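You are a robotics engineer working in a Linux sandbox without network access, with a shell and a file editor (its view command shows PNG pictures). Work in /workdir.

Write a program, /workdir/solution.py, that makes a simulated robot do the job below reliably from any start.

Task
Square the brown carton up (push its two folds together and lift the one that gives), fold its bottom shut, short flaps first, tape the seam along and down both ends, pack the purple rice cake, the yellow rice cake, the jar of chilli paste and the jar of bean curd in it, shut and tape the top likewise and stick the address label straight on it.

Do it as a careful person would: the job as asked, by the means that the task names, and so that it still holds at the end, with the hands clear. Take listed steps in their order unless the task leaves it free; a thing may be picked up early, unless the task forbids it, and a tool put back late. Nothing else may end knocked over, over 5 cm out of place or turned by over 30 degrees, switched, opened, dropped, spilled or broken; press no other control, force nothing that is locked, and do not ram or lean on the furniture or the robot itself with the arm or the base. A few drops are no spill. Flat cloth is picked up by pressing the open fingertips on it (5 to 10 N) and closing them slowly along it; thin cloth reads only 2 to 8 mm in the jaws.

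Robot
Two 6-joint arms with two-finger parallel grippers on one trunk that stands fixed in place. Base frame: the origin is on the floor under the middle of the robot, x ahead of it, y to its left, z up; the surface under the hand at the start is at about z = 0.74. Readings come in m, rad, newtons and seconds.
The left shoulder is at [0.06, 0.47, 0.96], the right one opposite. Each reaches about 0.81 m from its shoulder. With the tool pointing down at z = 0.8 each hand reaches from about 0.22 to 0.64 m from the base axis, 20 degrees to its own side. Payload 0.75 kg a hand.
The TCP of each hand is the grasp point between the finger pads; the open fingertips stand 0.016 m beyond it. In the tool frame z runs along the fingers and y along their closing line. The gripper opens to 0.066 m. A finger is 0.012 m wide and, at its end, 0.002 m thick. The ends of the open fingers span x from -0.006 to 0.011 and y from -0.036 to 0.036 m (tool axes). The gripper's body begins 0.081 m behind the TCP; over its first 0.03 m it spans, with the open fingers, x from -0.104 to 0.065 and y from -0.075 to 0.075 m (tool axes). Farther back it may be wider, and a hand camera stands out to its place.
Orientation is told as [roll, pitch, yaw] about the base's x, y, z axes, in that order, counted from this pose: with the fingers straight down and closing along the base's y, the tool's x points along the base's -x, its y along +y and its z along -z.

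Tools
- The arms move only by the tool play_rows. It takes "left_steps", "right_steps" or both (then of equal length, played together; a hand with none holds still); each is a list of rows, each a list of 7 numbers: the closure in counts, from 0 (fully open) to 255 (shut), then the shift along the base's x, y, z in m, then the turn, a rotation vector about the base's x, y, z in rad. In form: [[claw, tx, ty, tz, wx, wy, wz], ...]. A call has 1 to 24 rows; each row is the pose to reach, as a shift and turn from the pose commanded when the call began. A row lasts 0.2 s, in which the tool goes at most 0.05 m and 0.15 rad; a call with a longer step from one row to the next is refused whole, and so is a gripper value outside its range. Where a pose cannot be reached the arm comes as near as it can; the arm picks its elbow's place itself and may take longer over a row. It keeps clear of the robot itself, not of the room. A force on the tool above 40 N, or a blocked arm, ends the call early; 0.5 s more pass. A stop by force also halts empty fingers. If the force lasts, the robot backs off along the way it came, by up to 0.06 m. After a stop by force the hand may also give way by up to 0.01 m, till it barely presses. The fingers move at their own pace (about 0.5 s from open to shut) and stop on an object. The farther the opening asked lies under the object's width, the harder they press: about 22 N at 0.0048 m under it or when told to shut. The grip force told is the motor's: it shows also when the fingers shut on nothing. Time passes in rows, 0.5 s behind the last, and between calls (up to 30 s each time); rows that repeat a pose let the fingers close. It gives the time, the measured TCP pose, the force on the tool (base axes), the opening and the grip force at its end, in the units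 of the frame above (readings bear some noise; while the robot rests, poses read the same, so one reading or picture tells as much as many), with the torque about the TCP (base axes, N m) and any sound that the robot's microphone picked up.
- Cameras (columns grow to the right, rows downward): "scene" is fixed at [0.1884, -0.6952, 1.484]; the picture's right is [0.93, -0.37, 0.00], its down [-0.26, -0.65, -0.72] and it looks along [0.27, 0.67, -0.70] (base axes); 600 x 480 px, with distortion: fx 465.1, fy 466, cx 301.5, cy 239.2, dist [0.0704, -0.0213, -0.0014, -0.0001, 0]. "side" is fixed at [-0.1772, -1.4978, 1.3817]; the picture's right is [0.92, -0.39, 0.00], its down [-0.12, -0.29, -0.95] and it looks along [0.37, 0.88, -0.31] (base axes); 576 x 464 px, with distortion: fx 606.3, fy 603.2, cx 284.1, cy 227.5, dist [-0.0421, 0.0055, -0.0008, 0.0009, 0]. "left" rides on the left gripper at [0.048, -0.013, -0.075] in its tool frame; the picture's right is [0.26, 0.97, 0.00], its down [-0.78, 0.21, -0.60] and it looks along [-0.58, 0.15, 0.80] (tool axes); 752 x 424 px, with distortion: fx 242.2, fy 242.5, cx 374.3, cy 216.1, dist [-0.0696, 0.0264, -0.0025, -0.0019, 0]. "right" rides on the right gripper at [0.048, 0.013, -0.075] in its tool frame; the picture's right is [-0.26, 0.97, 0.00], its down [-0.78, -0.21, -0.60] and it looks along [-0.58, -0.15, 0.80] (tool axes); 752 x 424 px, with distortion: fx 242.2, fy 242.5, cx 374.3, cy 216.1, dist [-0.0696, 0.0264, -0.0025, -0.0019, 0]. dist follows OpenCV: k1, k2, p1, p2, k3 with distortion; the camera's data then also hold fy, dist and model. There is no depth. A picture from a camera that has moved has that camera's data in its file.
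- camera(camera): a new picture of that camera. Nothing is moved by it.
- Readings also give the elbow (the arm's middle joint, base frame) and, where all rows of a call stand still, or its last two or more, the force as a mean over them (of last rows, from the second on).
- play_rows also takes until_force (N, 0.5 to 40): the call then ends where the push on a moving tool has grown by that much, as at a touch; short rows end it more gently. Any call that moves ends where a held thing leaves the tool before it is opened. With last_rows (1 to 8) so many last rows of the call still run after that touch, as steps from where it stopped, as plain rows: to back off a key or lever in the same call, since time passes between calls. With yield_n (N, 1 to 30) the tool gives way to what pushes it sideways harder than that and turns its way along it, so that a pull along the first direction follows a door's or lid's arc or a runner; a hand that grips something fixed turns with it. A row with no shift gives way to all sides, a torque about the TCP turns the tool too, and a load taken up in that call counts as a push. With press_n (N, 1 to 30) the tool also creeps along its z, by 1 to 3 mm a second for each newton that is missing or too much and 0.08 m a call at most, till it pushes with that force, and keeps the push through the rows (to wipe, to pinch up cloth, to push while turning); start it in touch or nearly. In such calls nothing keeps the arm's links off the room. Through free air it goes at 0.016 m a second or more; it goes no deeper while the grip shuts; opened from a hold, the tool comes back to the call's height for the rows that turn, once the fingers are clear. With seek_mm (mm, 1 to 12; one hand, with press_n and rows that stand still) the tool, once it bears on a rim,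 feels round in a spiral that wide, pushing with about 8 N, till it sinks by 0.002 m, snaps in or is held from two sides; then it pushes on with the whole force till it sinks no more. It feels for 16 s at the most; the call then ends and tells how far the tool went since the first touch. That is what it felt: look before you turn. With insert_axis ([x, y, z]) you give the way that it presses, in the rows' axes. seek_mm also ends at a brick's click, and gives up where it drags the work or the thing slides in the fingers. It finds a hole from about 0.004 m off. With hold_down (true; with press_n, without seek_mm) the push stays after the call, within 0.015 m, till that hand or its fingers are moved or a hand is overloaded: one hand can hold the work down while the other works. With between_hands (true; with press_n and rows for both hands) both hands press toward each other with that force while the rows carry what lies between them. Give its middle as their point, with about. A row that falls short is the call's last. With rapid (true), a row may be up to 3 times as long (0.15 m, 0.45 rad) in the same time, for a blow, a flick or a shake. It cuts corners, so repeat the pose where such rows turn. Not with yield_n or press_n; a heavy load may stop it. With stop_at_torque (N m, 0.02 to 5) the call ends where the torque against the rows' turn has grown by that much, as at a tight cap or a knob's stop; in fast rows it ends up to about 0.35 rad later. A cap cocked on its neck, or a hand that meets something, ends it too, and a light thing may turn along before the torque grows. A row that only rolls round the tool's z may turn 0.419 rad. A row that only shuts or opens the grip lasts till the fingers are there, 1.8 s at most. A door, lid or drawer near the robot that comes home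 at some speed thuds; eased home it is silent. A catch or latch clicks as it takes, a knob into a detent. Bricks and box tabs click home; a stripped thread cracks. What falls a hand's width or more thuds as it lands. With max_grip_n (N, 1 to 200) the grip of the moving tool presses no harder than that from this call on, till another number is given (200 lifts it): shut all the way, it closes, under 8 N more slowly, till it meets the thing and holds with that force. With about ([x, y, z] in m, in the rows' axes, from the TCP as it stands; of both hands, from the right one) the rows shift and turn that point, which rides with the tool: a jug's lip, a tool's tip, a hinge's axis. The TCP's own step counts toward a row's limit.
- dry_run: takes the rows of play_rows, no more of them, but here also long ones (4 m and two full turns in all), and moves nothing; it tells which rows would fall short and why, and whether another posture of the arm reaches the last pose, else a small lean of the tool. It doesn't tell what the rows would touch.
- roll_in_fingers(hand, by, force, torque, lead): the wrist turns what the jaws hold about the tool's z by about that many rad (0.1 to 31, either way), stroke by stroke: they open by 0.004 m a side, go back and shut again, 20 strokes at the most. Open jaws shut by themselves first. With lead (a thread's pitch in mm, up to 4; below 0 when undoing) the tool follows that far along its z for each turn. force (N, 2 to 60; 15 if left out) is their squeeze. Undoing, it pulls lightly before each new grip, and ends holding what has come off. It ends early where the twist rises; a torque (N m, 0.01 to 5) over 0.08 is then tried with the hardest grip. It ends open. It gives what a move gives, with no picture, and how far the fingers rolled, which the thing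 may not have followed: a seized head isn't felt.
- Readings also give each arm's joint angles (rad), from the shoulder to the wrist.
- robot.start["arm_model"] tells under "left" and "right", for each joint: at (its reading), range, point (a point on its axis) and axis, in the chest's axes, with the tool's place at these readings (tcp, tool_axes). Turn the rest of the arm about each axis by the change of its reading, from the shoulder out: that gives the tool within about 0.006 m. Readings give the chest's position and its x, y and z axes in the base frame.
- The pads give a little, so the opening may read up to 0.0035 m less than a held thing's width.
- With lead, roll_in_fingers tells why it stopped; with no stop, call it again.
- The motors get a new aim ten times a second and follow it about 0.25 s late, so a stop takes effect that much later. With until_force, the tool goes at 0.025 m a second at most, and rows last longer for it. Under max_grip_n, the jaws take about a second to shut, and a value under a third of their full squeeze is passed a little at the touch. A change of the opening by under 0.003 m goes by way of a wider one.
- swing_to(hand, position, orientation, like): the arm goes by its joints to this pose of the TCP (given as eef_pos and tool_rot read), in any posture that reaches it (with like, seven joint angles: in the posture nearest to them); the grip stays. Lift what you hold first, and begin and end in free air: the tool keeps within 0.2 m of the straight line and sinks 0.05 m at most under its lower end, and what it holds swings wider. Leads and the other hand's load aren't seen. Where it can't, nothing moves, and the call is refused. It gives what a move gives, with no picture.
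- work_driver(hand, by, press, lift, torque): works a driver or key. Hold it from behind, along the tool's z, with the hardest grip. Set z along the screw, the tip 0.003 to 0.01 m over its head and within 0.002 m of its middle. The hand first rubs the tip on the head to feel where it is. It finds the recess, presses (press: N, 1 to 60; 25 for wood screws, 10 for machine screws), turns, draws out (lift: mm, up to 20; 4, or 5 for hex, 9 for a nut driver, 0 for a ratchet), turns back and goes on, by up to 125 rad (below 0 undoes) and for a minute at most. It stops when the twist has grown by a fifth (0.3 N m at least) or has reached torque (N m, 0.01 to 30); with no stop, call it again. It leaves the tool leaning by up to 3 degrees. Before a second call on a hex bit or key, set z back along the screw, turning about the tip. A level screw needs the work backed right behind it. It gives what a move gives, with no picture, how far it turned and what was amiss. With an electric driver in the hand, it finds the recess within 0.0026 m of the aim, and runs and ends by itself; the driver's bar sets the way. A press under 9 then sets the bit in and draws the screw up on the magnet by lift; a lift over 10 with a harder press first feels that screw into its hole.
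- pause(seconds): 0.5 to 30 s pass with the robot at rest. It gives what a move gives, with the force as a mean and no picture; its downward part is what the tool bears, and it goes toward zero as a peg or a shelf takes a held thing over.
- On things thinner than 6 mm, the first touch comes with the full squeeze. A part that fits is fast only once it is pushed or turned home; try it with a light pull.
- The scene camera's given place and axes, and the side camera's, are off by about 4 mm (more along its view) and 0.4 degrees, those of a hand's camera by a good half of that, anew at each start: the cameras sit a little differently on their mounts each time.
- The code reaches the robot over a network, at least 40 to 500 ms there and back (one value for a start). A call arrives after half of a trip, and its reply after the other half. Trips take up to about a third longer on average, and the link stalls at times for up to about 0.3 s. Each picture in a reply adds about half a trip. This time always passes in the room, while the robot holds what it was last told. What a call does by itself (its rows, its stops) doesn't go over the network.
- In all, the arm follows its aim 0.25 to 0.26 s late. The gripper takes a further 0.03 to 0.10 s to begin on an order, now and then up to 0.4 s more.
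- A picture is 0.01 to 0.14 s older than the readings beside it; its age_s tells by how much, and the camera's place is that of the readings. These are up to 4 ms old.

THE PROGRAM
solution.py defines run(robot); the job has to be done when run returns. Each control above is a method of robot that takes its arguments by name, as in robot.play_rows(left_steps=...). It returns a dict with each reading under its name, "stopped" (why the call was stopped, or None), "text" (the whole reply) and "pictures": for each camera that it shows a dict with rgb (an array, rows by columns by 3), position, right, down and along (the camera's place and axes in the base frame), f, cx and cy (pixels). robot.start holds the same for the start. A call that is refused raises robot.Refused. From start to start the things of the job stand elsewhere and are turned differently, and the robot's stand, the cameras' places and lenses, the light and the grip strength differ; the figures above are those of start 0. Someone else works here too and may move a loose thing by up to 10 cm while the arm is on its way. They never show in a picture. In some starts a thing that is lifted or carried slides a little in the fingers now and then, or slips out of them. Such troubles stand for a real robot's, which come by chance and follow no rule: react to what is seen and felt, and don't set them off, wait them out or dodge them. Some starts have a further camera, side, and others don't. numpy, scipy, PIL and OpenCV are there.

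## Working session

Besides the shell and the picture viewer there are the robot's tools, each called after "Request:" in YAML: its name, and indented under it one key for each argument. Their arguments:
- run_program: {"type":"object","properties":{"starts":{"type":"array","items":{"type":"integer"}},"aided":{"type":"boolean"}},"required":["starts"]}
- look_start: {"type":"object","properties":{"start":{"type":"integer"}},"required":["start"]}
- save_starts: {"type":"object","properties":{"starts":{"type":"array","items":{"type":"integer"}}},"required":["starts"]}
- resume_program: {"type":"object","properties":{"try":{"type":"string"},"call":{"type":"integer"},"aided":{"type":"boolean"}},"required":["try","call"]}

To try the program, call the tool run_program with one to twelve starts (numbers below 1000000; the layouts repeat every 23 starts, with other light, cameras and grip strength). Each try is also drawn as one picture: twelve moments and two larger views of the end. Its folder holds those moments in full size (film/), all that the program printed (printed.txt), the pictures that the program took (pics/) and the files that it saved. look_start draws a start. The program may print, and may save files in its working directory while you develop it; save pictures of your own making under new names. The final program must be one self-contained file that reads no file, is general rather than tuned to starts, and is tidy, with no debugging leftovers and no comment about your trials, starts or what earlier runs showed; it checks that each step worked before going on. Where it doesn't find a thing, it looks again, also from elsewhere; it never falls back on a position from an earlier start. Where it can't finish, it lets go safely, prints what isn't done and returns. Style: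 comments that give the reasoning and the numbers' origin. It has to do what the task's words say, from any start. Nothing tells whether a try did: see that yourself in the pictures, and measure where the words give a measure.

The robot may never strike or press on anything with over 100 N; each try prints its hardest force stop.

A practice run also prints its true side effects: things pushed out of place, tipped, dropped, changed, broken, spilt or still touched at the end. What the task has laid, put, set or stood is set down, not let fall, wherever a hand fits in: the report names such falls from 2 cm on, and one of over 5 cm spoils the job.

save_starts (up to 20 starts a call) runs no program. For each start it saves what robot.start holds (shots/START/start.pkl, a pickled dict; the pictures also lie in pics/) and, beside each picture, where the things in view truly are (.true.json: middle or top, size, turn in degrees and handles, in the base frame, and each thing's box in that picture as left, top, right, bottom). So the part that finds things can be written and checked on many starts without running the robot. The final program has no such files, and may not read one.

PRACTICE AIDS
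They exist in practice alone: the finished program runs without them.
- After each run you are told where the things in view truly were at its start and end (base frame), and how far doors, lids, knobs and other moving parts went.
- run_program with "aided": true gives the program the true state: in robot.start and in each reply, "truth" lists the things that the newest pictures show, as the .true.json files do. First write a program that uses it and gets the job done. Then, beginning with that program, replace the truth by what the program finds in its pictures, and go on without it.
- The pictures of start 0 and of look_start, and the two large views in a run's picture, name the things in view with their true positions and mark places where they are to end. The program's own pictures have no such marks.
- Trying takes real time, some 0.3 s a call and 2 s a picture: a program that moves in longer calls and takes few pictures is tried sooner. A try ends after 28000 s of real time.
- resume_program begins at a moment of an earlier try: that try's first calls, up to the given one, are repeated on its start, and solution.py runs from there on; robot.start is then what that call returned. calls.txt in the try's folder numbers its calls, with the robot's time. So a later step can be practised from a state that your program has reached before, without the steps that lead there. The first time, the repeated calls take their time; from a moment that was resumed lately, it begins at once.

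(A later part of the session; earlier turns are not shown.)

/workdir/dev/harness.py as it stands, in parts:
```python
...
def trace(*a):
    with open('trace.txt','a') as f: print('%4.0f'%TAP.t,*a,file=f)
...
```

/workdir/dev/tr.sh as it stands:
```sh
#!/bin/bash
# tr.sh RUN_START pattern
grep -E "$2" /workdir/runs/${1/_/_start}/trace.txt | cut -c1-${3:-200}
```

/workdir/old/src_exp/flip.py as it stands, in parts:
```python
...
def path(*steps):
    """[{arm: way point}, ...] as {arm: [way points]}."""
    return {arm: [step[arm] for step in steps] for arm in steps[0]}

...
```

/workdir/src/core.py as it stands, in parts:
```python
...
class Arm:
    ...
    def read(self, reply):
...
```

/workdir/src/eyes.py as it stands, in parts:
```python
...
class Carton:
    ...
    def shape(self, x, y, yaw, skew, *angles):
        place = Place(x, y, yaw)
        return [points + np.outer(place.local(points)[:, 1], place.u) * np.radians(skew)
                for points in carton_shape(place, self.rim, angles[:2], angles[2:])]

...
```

View /workdir/pics/t.png

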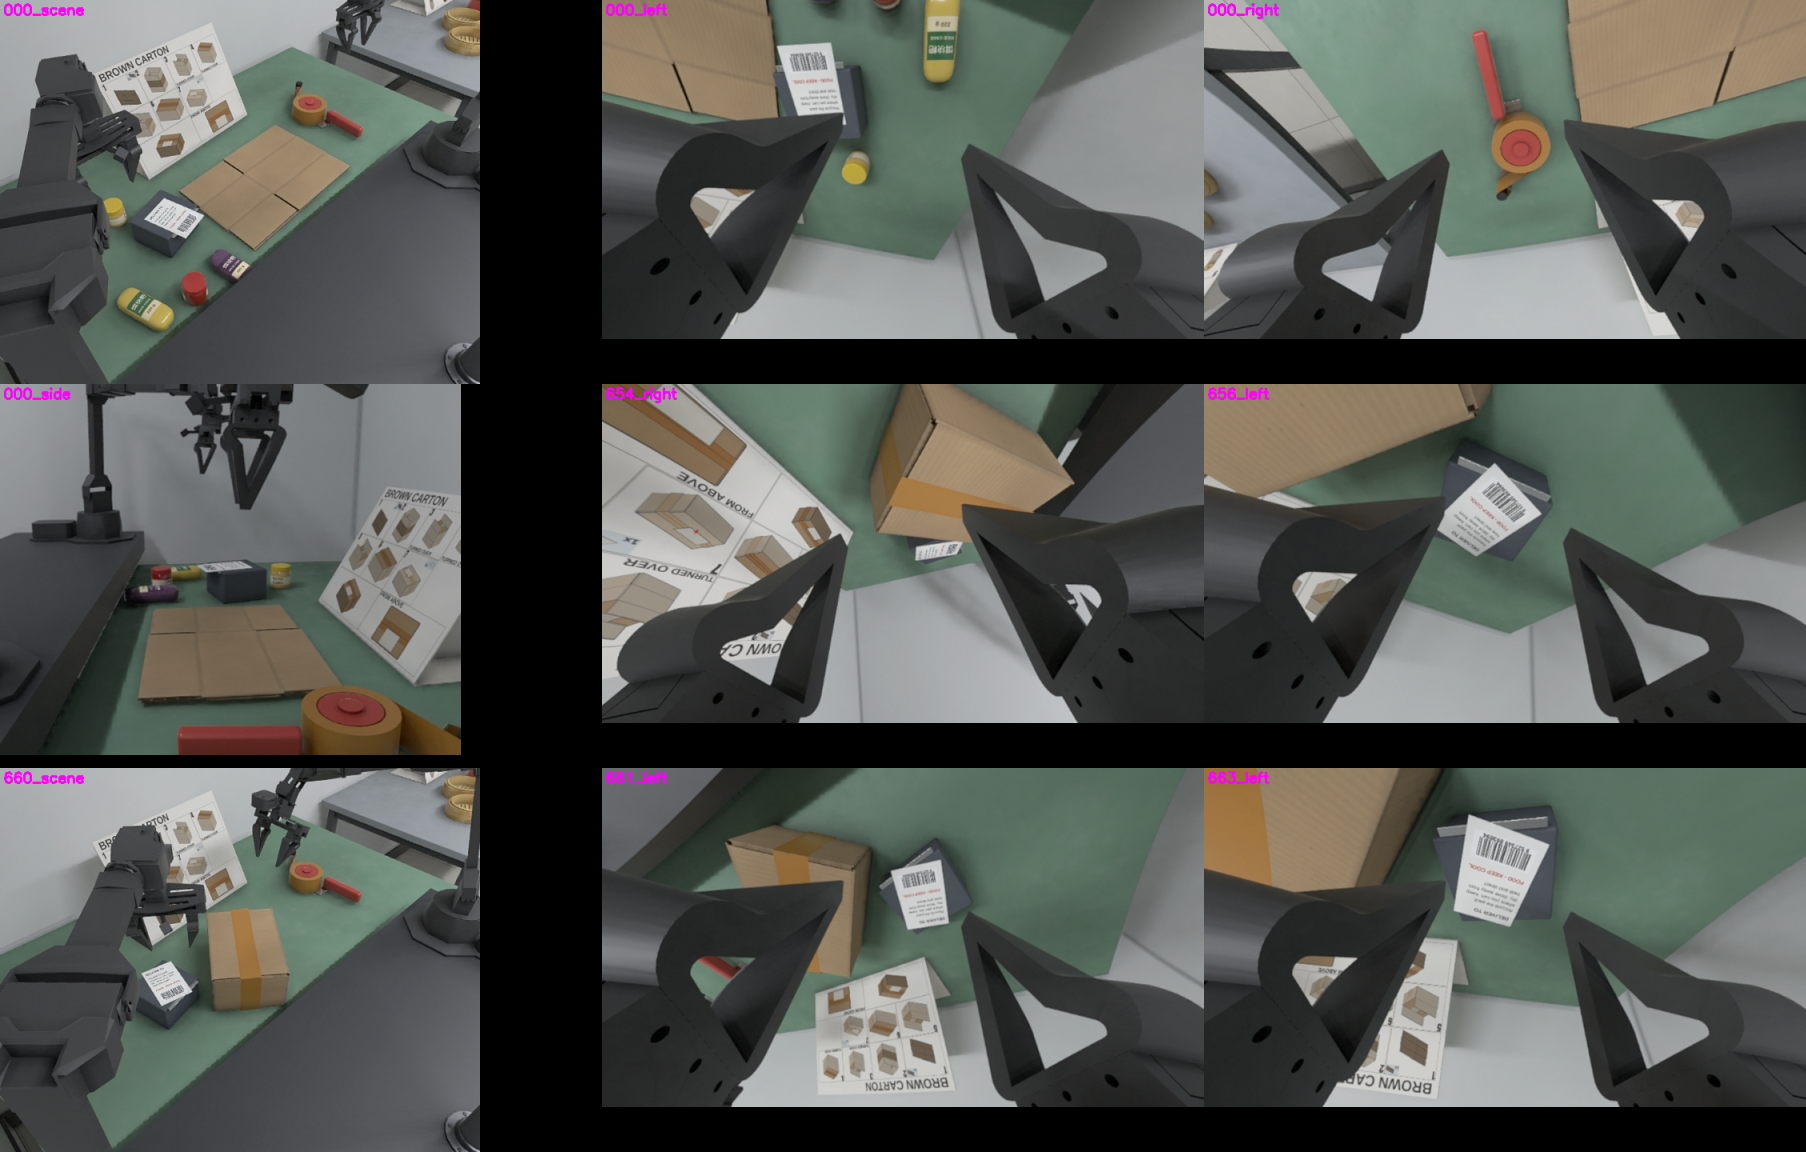

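```bash
cd /workdir; python3 - <<'EOF'
import glob,os,cv2,numpy as np
fs=sorted(glob.glob('runs/085_start48/pics/*_scene.png'),key=lambda f:int(os.path.basename(f).split('_')[0]))
ims=[]
for f in fs:
    n=int(os.path.basename(f).split('_')[0])
    if n>480: break
    im=cv2.imread(f)[205:345,140:300].copy(); cv2.putText(im,str(n),(2,14),0,0.5,(255,0,255),2); ims.append(im)
while len(ims)%10: ims.append(0*ims[0])
cv2.imwrite('pics/t.png',np.vstack([np.hstack(ims[k:k+10]) for k in range(0,len(ims),10)]))
EOF
cat runs/085_start48/marks.pkl | python3 -c "
import pickle,sys
sys.path[:0]=['/workdir/dev','/workdir/src']
" ; grep -E " done " runs/085_start48/trace.txt | tr '\n' ' '; grep -E "camera" runs/085_start48/calls.txt | head -3
```

```text
   6 done survey   53 done clear  152 done square  178 done stand  332 done bottom  533 done tape1  567 done over  727 done pack  797 done top  998 done tape2 2 3.0 s camera
3 3.1 s camera
5 5.5 s camera
```

View /workdir/pics/t.png

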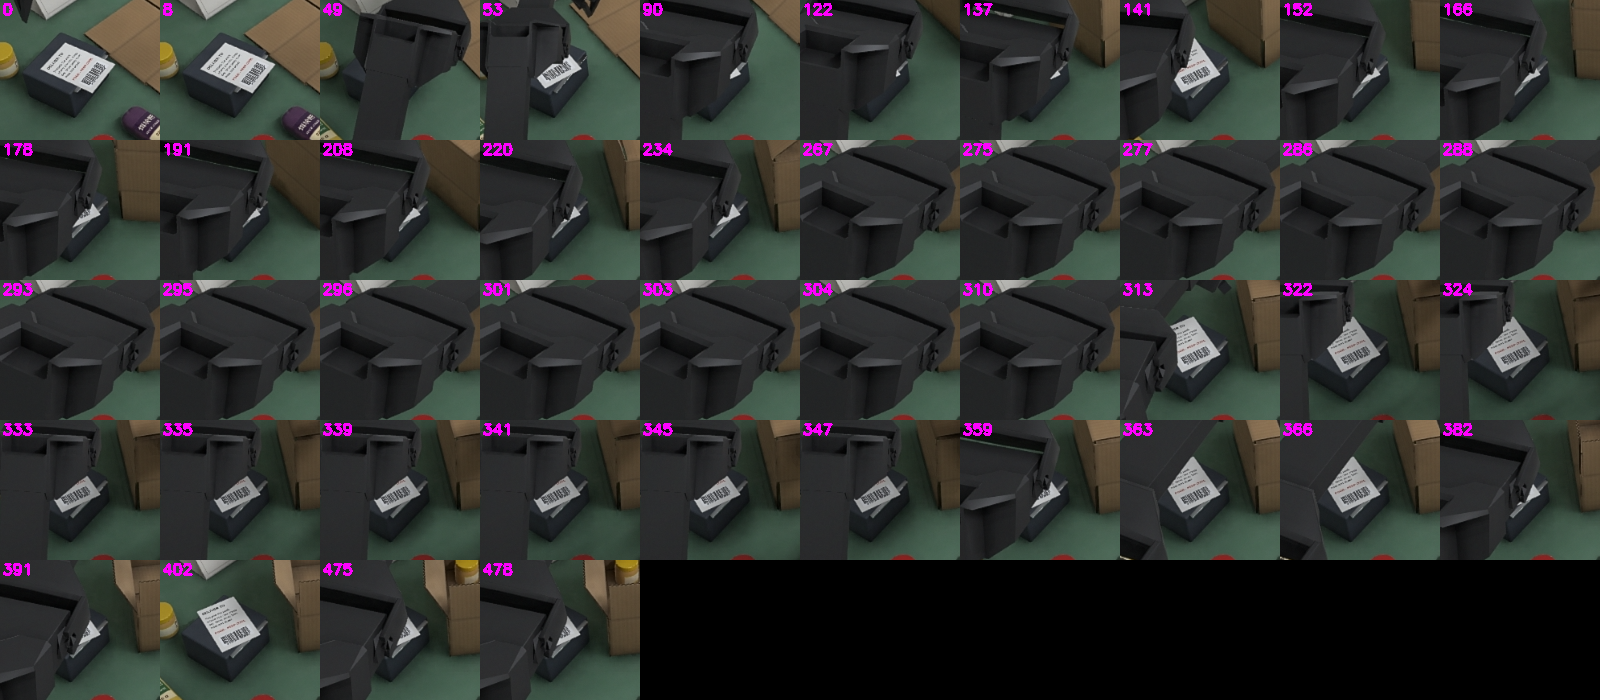

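```bash
cd /workdir; cut -c1-190 runs/085_start48/trace.txt | sed -n 1,62p; awk '$1>=8 && $1<=55' runs/085_start48/calls.txt | grep camera | tr '\n' ' '
```

```text
   3 #1 survey:222 l p268.3,157.1,1128.9 e-2,-3,-1 F-2,2,-3 w66 | r p266.9,-159.1,1126.1 e-3,1,-4 F-1,-3,-2 w66
   6 #4 survey:222 l p328.9,368.1,1131.5 e-1,-2,2 F2,-1,2 w66 | r p331.1,-368.7,1129.0 e1,1,-1 F3,2,3 w66
   6 find flat carton [  0.41  -0.15 -86.3 ] err 9,8,2 1003/0.95
   6 find tape gun [ 0.49 -0.49 -2.14] err 21,-5,2 634/0.99
   6 find purple rice cake [ 0.24  0.12 14.66] err 3,-2,6 594/0.99
   6 find yellow rice cake [ 0.28  0.32 19.13] err -18,7,2 808/0.90
   6 find jar of chilli paste [ 0.26  0.23 -2.83] err -1,9,0 517/1.00
   6 find jar of bean curd [ 0.57  0.24 -3.42] err 8,15,0 210/1.00
   6 find leaflet [ 0.8  -0.12  8.  ]  
   6 find label feeder [ 0.39  0.16 19.16] err -18,11,2 721/0.77
   6 done survey
  20 #8 pick:106 l p292.0,328.8,829.9 e1,4,-1 F1,1,0 w66
  20 find yellow rice cake [ 0.3   0.32 13.9 ] err 0,2,-3 164/1.00
  22 #10 pick:114 l p309.1,320.4,809.1 e0,2,-2 F-2,1,1 w66
  22 #11 pick:114 l p311.2,317.9,811.8 e2,-1,1 F0,1,-2 w66
  23 #12 pick:114 l p309.2,317.8,810.9 e0,-1,0 F2,0,-1 w66
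  25 #13 pick:115 l p307.7,319.0,760.6 e-2,1,0 F0,-1,2 w66
  26 #14 pick:116 l p307.4,319.0,760.2 e-2,1,-1 F1,0,3 w49
  27 #15 pick:121 l p309.5,317.4,810.5 e0,-1,-1 F0,0,-4 w49
  30 #16 set_aside:150 l p431.5,319.3,808.9 e-1,-1,-2 F-3,1,-2 w49
  31 #17 set_aside:151 l p430.3,320.4,760.0 e-2,0,0 F0,0,4 w49
  32 #18 set_aside:153 l p429.6,320.5,758.0 e-2,1,-2 F-1,-1,1 w66
  34 #19 set_aside:155 l p430.9,320.3,828.5 e-1,0,-2 F0,0,-1 w66
  36 #20 pick:106 l p271.9,124.9,826.8 e0,1,-2 F0,-2,1 w66
  36 find purple rice cake [0.24 0.12 6.62] err 3,4,-2 149/1.00
  38 #22 pick:114 l p269.0,124.2,807.6 e1,0,-2 F-3,3,1 w66
  39 #23 pick:114 l p266.5,124.5,807.3 e-1,0,-2 F2,-2,-2 w66
  39 #24 pick:114 l p266.4,126.4,808.8 e-1,2,0 F1,1,-2 w66
  40 #25 pick:114 l p269.1,121.9,811.1 e1,-3,2 F0,1,-1 w66
  42 #26 pick:115 l p254.9,120.8,763.0 e0,-2,2 F2,-1,1 w66
  43 #27 pick:116 l p254.2,120.6,762.5 e-1,-3,1 F0,1,4 w50
  44 #28 pick:121 l p254.8,121.3,811.6 e0,-2,1 F-2,0,-4 w50
  49 #29 set_aside:150 l p430.8,419.4,809.4 e-1,-1,-2 F0,0,-1 w49
  51 #30 set_aside:151 l p430.6,419.7,764.8 e-1,0,5 F-3,0,9 w50
  52 #31 set_aside:153 l p431.4,419.8,760.3 e-1,0,0 F1,-1,2 w66
  53 #32 set_aside:155 l p448.1,418.0,827.3 e-2,-2,-1 F0,0,-1 w66
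  53 done clear
  58 #33 slide_flat:34 l p401.3,-31.4,812.3 e-2,2,1 F1,0,0 w30 | r p418.6,-264.2,809.3 e0,-1,-2 F1,0,0 w30
  58 #34 slide_flat:35 l p402.5,-33.3,763.6 e-1,0,3 F0,0,1 w30 | r p418.1,-263.7,759.7 e0,-1,-1 F0,0,1 w30
  59 #35 slide_flat:36 l p402.5,-33.2,758.5 e-1,0,3 F-3,4,12 w30 | r p418.9,-263.7,759.2 e0,-1,4 F-6,-6,25 w30
  60 #36 slide_flat:36 l p401.8,-31.5,757.8 e-2,2,-1 F2,-2,3 w30 | r p418.1,-263.5,760.6 e0,-1,1 F3,2,5 w29
  62 #37 slide_flat:37 l p460.7,-83.9,757.1 e2,-1,1 F-4,6,9 w30 | r p437.3,-310.8,761.1 e-2,2,3 F-1,3,6 w29
  63 #38 slide_flat:39 l p459.3,-84.0,800.7 e-1,0,-6 F0,0,0 w30 | r p437.9,-311.3,808.6 e1,0,-3 F0,0,-2 w30
  66 #39 stand_back:258 l p444.5,-195.3,730.5 e-1,2,-9 F2,-3,-1 w66 | r p445.4,-197.7,740.6 e0,0,1 F1,0,-1 w66
  66 find flat carton [  0.44  -0.2  -95.92] err 4,5,1 394/0.96
  70 #43 part_the_layers:59 l p464.7,21.8,843.7 e4,1,4 F-2,2,0 w30 | r p414.5,-414.8,839.3 e-1,-1,-1 F-2,0,0 w30
  70 find flat carton [  0.44  -0.2  -96.12] err 7,3,1 480/0.98
  72 #47 part_the_layers:66 l p468.1,19.5,754.6 e4,0,5 F0,0,0 w30 | r p416.3,-415.5,750.4 e-1,0,0 F0,1,0 w30
  72 #48 part_the_layers:66 l p463.2,18.7,748.5 e-1,-1,-1 F-4,3,1 w30
  74 #49 part_the_layers:67 l p462.0,19.6,740.4 e-2,0,0 F-6,9,18 w29 | r p416.4,-415.9,744.1 e-1,-1,4 F-7,-2,24 w29
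  74 #50 part_the_layers:67 l p462.1,19.7,740.5 e-2,0,0 F-6,8,18 w28 | r p415.8,-415.8,744.5 e-1,-1,0 F0,1,9 w30
  76 #51 part_the_layers:69 l p466.1,16.0,740.6 e5,9,0 F-8,12,14 w29 | r p413.8,-404.4,745.7 e-3,-1,-2 F3,0,-2 w30
  76 #52 part_the_layers:70 r p413.8,-404.4,745.9 e-3,-1,-2 F2,0,-2 w30
  77 #53 part_the_layers:70 r p416.5,-403.2,747.0 e-1,0,-1 F1,-1,-2 w30
  78 #54 part_the_layers:70 r p419.2,-402.8,749.3 e2,0,1 F1,0,-2 w30
  79 #55 part_the_layers:70 r p417.2,-402.1,747.6 e0,1,0 F-3,0,2 w30
  80 #56 part_the_layers:78 l p462.8,7.4,740.8 e2,1,0 F-3,12,7 w30 | r p415.8,-393.0,748.2 e-1,10,0 F-1,-2,0 w30
  81 #57 part_the_layers:78 l p462.6,7.5,740.8 e2,0,0 F-2,10,6 w30 | r p420.6,-393.0,748.7 e2,0,1 F-2,-7,1 w30
  82 #58 part_the_layers:85 l p462.7,7.7,740.8 e2,0,0 F7,4,6 w30 | r p420.2,-391.4,767.7 e2,0,0 F0,-10,-2 w30
  84 #59 part_the_layers:85 l p462.3,7.9,740.8 e1,0,0 F6,10,6 w30 | r p420.6,-386.8,785.6 e2,3,3 F-2,-12,-1 w30
  84 #60 part_the_layers:85 l p462.5,7.8,740.8 e2,0,0 F4,17,3 w30 | r p421.3,-383.6,796.2 e3,5,3 F-2,-16,1 w30
  85 #61 part_the_layers:85 l p462.5,7.8,740.8 e2,0,0 F-2,18,2 w30 | r p422.2,-378.4,812.0 e3,6,4 F-1,-11,0 w30
9 20.2 s camera 21 36.3 s camera 40 66.5 s camera 41 66.6 s camera 42 66.8 s camera 44 69.6 s camera 45 69.7 s camera 46 69.9 s camera 
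```

```bash
cd /workdir; python3 dev/show.py 085_48 | cut -c1-200; python3 dev/show.py 085_48 9:17 -c 4 -s 0.6
```

```text
000s 000l 000r 000_side 002l 003r 006l 007r 008s 011l 026l 049s 050l 051r 053s 054l 055r 090s 091l 092r 122s 123l 124r 137s 138l 139r 141s 142l 143r 152s 153l 154r 166s 167l 168r 178s 179l 180r 191s 1
(576, 1804, 3)
```

View /workdir/pics/t.png

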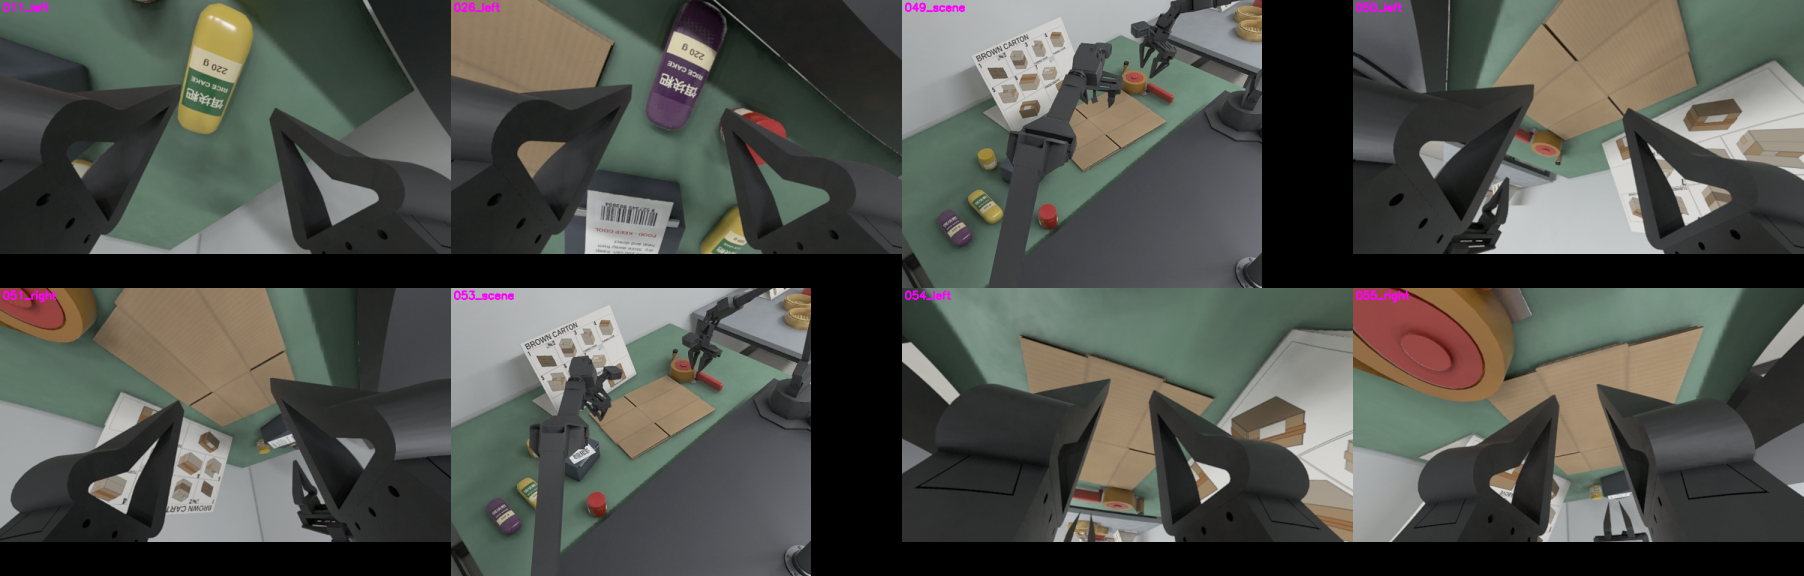

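```bash
cd /workdir; dev/tr.sh 085_53 "." 170 | sed -n '/done over/,$p' | grep -v -E "spread_long|drag_by|stand_back|carton \[" | sed 's/ | r p.*//' | head -120
```

```text
 808 done over
 841 #390 rest:262 r p299.8,-400.1,1079.3 e0,0,-1 F2,1,1 w66
 846 #391 pick:106 l p395.7,436.8,829.6 e-1,2,1 F0,0,1 w66
 846 find purple rice cake [ 0.4   0.43 59.73] err 3,-8,2 126/0.98
 849 #393 pick:114 l p396.5,434.7,806.4 e-3,3,-3 F0,1,0 w66
 850 #394 pick:114 l p403.2,431.9,809.1 e3,0,0 F0,1,-2 w66
 851 #395 pick:114 l p399.8,432.7,810.5 e0,1,1 F2,0,-2 w66
 853 #396 pick:115 l p408.2,442.4,760.8 e2,-1,0 F-2,0,2 w66
 855 #397 pick:116 l p409.2,442.6,760.8 e3,-1,0 F-2,1,1 w49
 857 #398 pick:121 l p408.3,443.4,811.1 e2,0,0 F-1,0,-4 w49
 864 #400 put_in:17 l p405.6,2.7,979.2 e0,-1,-6 F3,-4,-2 w49
 866 #401 put_in:18 l p379.8,-14.0,892.4 e0,-1,-1 F0,0,-1 w49
 870 #402 put_in:19 l p380.5,-13.6,774.7 e0,-1,2 F-3,4,4 w49
 872 #403 put_in:24 l p380.4,-13.2,770.6 e0,0,-2 F0,0,2 w62
 875 #404 put_in:26 l p408.9,4.5,980.8 e3,1,-4 F1,-2,0 w62
 880 #405 pick:106 l p302.1,287.6,825.9 e-1,2,-3 F0,1,1 w66
 880 find yellow rice cake NOT FOUND [ 0.364  0.31  57.   ]
 885 #407 find_again:251 l p298.9,281.2,740.5 e-1,1,0 F0,0,0 w66
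 885 find yellow rice cake [ 0.33  0.3  60.6 ] err -31,-12,4 187/1.00
 892 #410 pick:106 l p328.7,294.7,825.9 e-1,2,-3 F0,1,1 w66
 892 find yellow rice cake [ 0.36  0.31 59.64] err -7,-2,3 239/1.00
 895 #412 pick:106 l p353.9,302.7,825.9 e0,0,-3 F-6,2,4 w65
 895 find yellow rice cake [ 0.36  0.3  59.1 ] err 0,-8,2 146/1.00
 898 ! pick:114 stopped in row 1 (left hand): the force on the tool passed its limit at 48 N (the readings are from after the stop); the commanded pose is now the measure
 898 #414 pick:114 l p354.4,302.4,826.0 e0,0,0 F-6,2,8 w64
 898 (pick:114) a hand met something on its way
 898 FAILED in pack  pack:43 goods:114
 898  l p354.4,302.4,826.0 e0,0,0 F-6,2,8 w64
 898 bbf=90 btf=-12 bw=92 fbf=90 ftf=-31 rbf=90 rtf=0 rw=88
 901 #418 let_go:14 l p353.4,302.4,826.1 e-1,0,0 F-1,0,2 w66
 904 #419 let_go:14 l p352.3,290.1,939.9 e4,-1,6 F-1,0,-2 w66
 905 #420 let_go:14 r p296.7,-401.8,1078.6 e-1,0,0 F0,0,-1 w66
 908 #421 let_go:14 r p300.4,-400.2,1190.9 e3,2,2 F-2,0,-2 w66
 964 #445 rest:262 r p301.8,-402.0,1081.5 e2,-2,1 F2,0,0 w66
 967 #446 find_again:251 l p365.5,299.9,742.2 e1,-2,2 F2,-2,1 w66
 967 find yellow rice cake [ 0.34  0.3  59.86] err -25,-14,3 203/1.00
 973 #449 pick:106 l p318.1,253.4,822.9 e3,-2,1 F-2,1,1 w66
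 973 find yellow rice cake [ 0.35  0.31 60.14] err -13,4,3 136/0.97
 976 #451 pick:114 l p333.8,282.2,804.7 e1,0,0 F0,0,1 w66
 977 #452 pick:115 l p344.9,303.4,760.2 e0,0,-1 F-1,-1,2 w66
 979 #453 pick:116 l p344.4,304.5,759.9 e-1,1,-1 F-1,0,2 w49
 981 #454 pick:121 l p345.3,303.9,810.5 e0,0,-1 F0,1,-5 w49
 992 #456 set_aside:150 l p320.6,350.8,811.1 e1,-1,0 F3,0,-3 w49
 994 #457 set_aside:151 l p323.7,350.2,763.6 e4,-2,4 F-5,2,14 w49
 996 #458 set_aside:153 l p324.0,351.5,760.1 e4,0,0 F0,-1,1 w66
 997 #459 set_aside:155 l p322.9,386.3,822.8 e3,-1,1 F-1,0,-2 w66
1005 #461 pick:106 l p318.5,345.2,829.1 e-2,-1,0 F0,0,1 w66
1005 find yellow rice cake [  0.31   0.33 -91.65] err -4,3,2 151/0.99
1008 #463 pick:114 l p313.6,334.7,808.8 e0,-1,0 F0,0,0 w66
1010 #464 pick:115 l p313.9,324.1,761.4 e0,1,0 F-2,1,1 w66
1011 #465 pick:116 l p315.7,322.5,761.3 e2,0,0 F-1,0,2 w49
1013 #466 pick:121 l p313.9,322.3,812.6 e0,-1,2 F0,1,-4 w49
1020 #468 put_in:17 l p404.1,15.1,986.2 e-1,-2,1 F-3,4,-2 w49
1022 #469 put_in:18 l p417.0,45.4,895.2 e3,-1,2 F-2,4,-2 w49
1024 #470 put_in:18 l p414.6,46.1,889.5 e0,0,-4 F4,-4,-3 w49
1025 #471 put_in:18 l p413.7,46.4,890.7 e-1,0,-2 F2,-4,-3 w49
1028 #472 put_in:19 l p414.7,44.8,782.1 e0,-2,9 F-2,2,5 w49
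1030 #473 put_in:24 l p413.0,44.3,776.5 e-1,-2,3 F0,-2,3 w62
1033 #474 put_in:26 l p403.6,14.7,985.2 e-2,-2,0 F0,0,0 w62
1038 #475 pick:106 l p488.0,437.3,841.8 e-1,2,1 F1,-1,1 w66
1038 find jar of chilli paste [ 0.52  0.42 -1.  ] err 0,5,0 120/1.00
1040 #477 pick:114 l p498.9,432.4,823.7 e1,2,0 F-2,0,1 w66
1041 #478 pick:114 l p499.5,429.2,823.1 e1,-1,0 F-2,0,0 w66
1043 #479 pick:115 l p521.8,419.3,780.4 e1,0,0 F-2,1,2 w66
1044 #480 pick:116 l p523.3,417.8,780.6 e2,-1,1 F-3,0,3 w51
1046 #481 pick:121 l p523.4,417.2,828.5 e3,-2,-2 F-1,0,-4 w51
1049 ! put_in:17 stopped in row 7 (left hand): the held thing left the tool; the commanded pose is now the measured one
1049 (put_in:17) the left hand lost what it held
1049 #482 put_in:17 l p530.2,394.2,919.2 e0,0,0 F3,0,0 w0
1049 FAILED in pack  pack:44 pack:17
1049  l p530.2,394.2,919.2 e0,0,0 F3,0,0 w0
1049 bbf=90 btf=-12 bw=92 ftf=-33 rbf=90 rtf=0 rw=88
1052 #486 let_go:14 l p529.5,394.2,919.2 e-1,0,0 F2,0,-1 w30
1055 #487 let_go:14 l p510.8,404.6,1035.6 e2,-2,13 F0,0,-1 w30
1056 #488 let_go:14 r p299.6,-404.4,1081.0 e0,0,0 F-1,0,-2 w66
1059 #489 let_go:14 r p301.1,-403.2,1193.8 e1,1,3 F-1,0,-2 w66
1114 #510 rest:262 r p298.0,-401.4,1082.1 e-2,-1,2 F2,1,1 w66
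1118 #511 pick:106 l p504.4,423.3,841.3 e-3,3,1 F0,0,0 w66
1118 find jar of chilli paste [0.54 0.43 0.29] err 0,5,0 135/0.99
1121 #513 pick:106 l p501.1,450.7,839.9 e-3,2,-1 F3,0,-1 w66
1121 find jar of chilli paste [0.54 0.44 0.76] err -1,5,0 125/1.00
1123 #515 pick:114 l p510.5,448.1,822.6 e-2,3,-1 F-3,-1,1 w66
1124 #516 pick:114 l p513.2,445.9,823.6 e1,0,0 F-2,-1,1 w66
1126 #517 pick:115 l p536.6,435.1,780.8 e2,0,1 F-2,-1,2 w66
1128 #518 pick:116 l p537.9,433.6,780.9 e3,-2,1 F-3,0,2 w51
1129 #519 pick:121 l p535.0,432.9,829.6 e0,-2,0 F0,0,-4 w51
1137 #521 put_in:17 l p393.6,14.2,988.1 e-3,0,3 F2,-1,-1 w51
1139 #522 put_in:18 l p425.0,-47.2,912.7 e-3,1,4 F-3,3,-2 w51
1140 #523 put_in:18 l p427.5,-48.9,908.1 e-1,0,-1 F-3,4,-2 w51
1144 #524 put_in:19 l p451.3,-64.8,793.4 e3,-1,4 F-4,5,3 w51
1145 #525 put_in:24 l p452.0,-63.1,787.4 e4,1,-2 F-2,2,0 w62
1149 #526 put_in:26 l p397.4,15.3,978.2 e1,1,-7 F3,-4,1 w62
1154 #527 pick:106 l p571.8,386.3,841.9 e-2,3,1 F0,0,1 w66
1154 find jar of bean curd [ 0.6   0.36 -1.16] err 2,4,0 104/1.00
1156 #529 pick:114 l p577.7,382.5,825.9 e-1,4,3 F-3,0,0 w66
1157 #530 pick:114 l p578.7,377.0,821.8 e0,-2,-2 F-3,1,0 w66
1158 #531 pick:114 l p579.0,377.1,822.9 e0,-1,0 F-2,0,-1 w66
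1160 #532 pick:115 l p597.8,359.6,779.9 e0,-2,0 F-2,0,2 w66
1162 #533 pick:116 l p598.6,359.5,780.5 e1,-2,0 F-3,0,0 w51
1164 #534 pick:121 l p597.8,359.4,825.4 e0,-3,-5 F-1,1,-3 w51
1167 ! put_in:17 stopped in row 12 (left hand): the held thing left the tool; the commanded pose is now the measured one
1167 (put_in:17) the left hand lost what it held
1167 #535 put_in:17 l p569.5,201.4,957.9 e0,0,0 F2,0,1 w0
1167 FAILED in pack  pack:44 pack:17
1167  l p569.5,201.4,957.9 e0,0,0 F2,0,1 w0
1167 bbf=90 btf=-12 bw=92 lbf=90 ltf=0 lw=88 rtf=0 rw=88
```

```bash
cd /workdir; cat > dev/slips.py <<'EOF'
import glob,re,sys
n=0
for d in sorted(glob.glob('/workdir/runs/0[78]*_start*')):
    try: L=open(d+'/trace.txt').read().split('\n')
    except: continue
    picks=sum(' pick:12' in l for l in L); guns=sum('take_gun' in l and 'w22' in l for l in L)
    s=[l[:110] for k,l in enumerate(L) if k>2 and 'left the tool' in L[k-2]]
    if s: print(d[-11:],picks,*s,sep='\n   ')
    n+=picks
print(n)
EOF
python3 dev/slips.py; dev/tr.sh 085_53 "." 170 | sed -n '/1167 bbf/,$p' | grep -v -E "spread_long|drag_by|stand_back|carton \[" | sed 's/ | r p.*//' | head -40; grep -h -i -E "fall|dropp" runs/08*/*.txt | grep -v "^ *[0-9]* #" | cut -c1-200 | head
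```

```text
/071_start4
   0
     27 #16 pick:110 l p324.9,194.6,815.5 e0,0,0 F0,1,0 w0
/072_start1
   0
    420 #274 lay_far_wall:141 r p598.3,-250.6,1044.2 e0,0,0 F-2,0,0 w0
/072_start4
   0
    909 #468 take_gun:56 r p445.4,-448.9,839.0 e0,0,0 F0,0,1 w0
/073_start2
   0
    378 #210 take_gun:56 r p438.3,-526.3,838.2 e0,0,0 F0,0,1 w0
/073_start9
   0
    311 #154 take_gun:56 r p433.4,-485.5,866.5 e0,0,0 F0,0,1 w6
    624 #305 put_in:36 l p346.5,346.7,816.3 e0,0,0 F0,0,2 w0
/074_start2
   0
     27 #14 set_aside:140 l p314.7,312.7,813.0 e0,0,0 F0,-1,1 w0
/076_start1
   0
    526 #316 put_gun_back:69 r p555.1,-309.4,1140.6 e0,0,0 F-2,-1,-2 w0
/076_start5
   0
     47 #23 pick:111 l p679.0,139.2,834.1 e0,0,0 F3,-2,-1 w0
/077_start1
   4
     46 #27 set_aside:149 l p458.6,165.8,839.2 e0,0,0 F-1,-1,1 w0
080_start17
   6
    432 #211 take_gun:56 r p425.3,-406.9,864.3 e0,0,0 F0,0,1 w7
    483 #238 take_gun:56 r p432.8,-415.0,879.9 e0,0,0 F-1,2,0 w0
080_start21
   2
    361 #210 take_gun:58 r p567.8,-383.1,1035.7 e0,0,0 F0,-1,0 w0
084_start27
   6
   1020 (take_gun:56) a hand met something on its way
084_start30
   9
    948 #476 put_in:17 l p402.5,439.6,816.3 e0,0,0 F0,0,1 w0
085_start48
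   7
    604 #366 put_in:17 l p435.7,402.7,814.4 e0,0,0 F2,0,-2 w0
085_start53
   10
   1049 #482 put_in:17 l p530.2,394.2,919.2 e0,0,0 F3,0,0 w0
   1167 #535 put_in:17 l p569.5,201.4,957.9 e0,0,0 F2,0,1 w0
174
1167 bbf=90 btf=-12 bw=92 lbf=90 ltf=0 lw=88 rtf=0 rw=88
```

```bash
cd /workdir; python3 - <<'EOF'
import glob,cv2,numpy as np
ims=[cv2.imread(sorted(glob.glob('runs/%s/film/*.png'%r))[-1]) for r in ('072_start1','076_start1','080_start21','085_start53')]
print([i.shape for i in ims])
ims=[cv2.resize(i,(800,int(800*i.shape[0]/i.shape[1]))) for i in ims]
h=min(i.shape[0] for i in ims); ims=[i[:h] for i in ims]
cv2.imwrite('pics/t.png',np.vstack([np.hstack(ims[:2]),np.hstack(ims[2:])]))
EOF
dev/tr.sh 080_21 "." 170 | sed -n '/^ 35[0-9]/,$p' | head -24
```

```text
[(400, 640, 3), (400, 640, 3), (400, 640, 3), (400, 640, 3)]
 353 #207 take_gun:48 r p455.4,-513.5,768.5 e1,0,-1 F-2,1,1 w23
 355 #208 take_gun:56 r p486.8,-489.3,867.9 e1,0,-1 F-1,0,-6 w22
 356 #209 take_gun:57 r p487.9,-489.7,870.6 e2,0,2 F1,0,-7 w22
 361 ! take_gun:58 stopped in row 18 (right hand): the held thing left the tool; the commanded pose is now the measured one
 361 (take_gun:58) the right hand lost what it held
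 361 #210 take_gun:58 r p567.8,-383.1,1035.7 e0,0,0 F0,-1,0 w0
 361 FAILED in tape1  tape:261 tape:58
 361  l p289.2,52.4,1150.6 e0,0,0 F1,-1,-1 w66 | r p567.8,-383.1,1035.7 e0,0,0 F0,-1,0 w0
 361 bbf=53 bw=92 fbf=53 lbf=90 lw=88 rbf=92 rw=88
 363 #214 let_go:14 l p289.3,52.2,1150.8 e0,0,0 F-1,-1,0 w66
 365 #215 let_go:14 l p280.6,67.5,1268.5 e-1,0,11 F1,-1,-1 w66
 366 #216 let_go:14 r p570.2,-384.4,1034.4 e2,-1,0 F1,0,1 w30
 368 #217 let_go:14 r p548.8,-423.9,1124.1 e1,-1,6 F0,0,-1 w30
 373 #218 stand_back:238 l p383.0,-71.0,929.1 e-1,-7,12 F1,-3,2 w66 | r p383.6,-62.3,926.0 e0,2,9 F2,2,1 w66
 373 #219 stand_back:238 l p383.8,-65.1,926.6 e0,-1,10 F0,0,1 w66
 374 #220 stand_back:238 r p380.7,-64.0,920.5 e-3,0,3 F2,2,2 w66
 374 carton [ 0.384 -0.064] [-33.   2.  90.  90.  52.  52.] 405/0.91 true u-2 v-6 yaw-0 tilt90 bbf=53 bw=92 fbf=53 ftf=-1 lbf=90 ltf=0 lw=88 rbf=92 rw=88
 374 carton [ 0.384 -0.061] [-33.   2.  90.  90.  53.  54.] 569/0.85 true u0 v-8 yaw-0 tilt90 bbf=53 bw=92 fbf=53 ftf=-1 lbf=90 ltf=0 lw=88 rbf=92 rw=88
 386 #225 take_gun:37 r p540.3,-331.2,848.3 e-3,1,-1 F0,0,1 w60
 386 find tape gun NOT FOUND [  0.669  -0.417 123.   ]
 395 #228 find_again:231 r p550.9,-301.0,740.0 e-1,3,0 F0,-1,-2 w66
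 395 find tape gun [  0.68  -0.41 122.87]  208/0.91
 395 (way_up_from:24) the gun lies out of reach
 395 FAILED in tape1  tape:261 tape:36 tape:24
```

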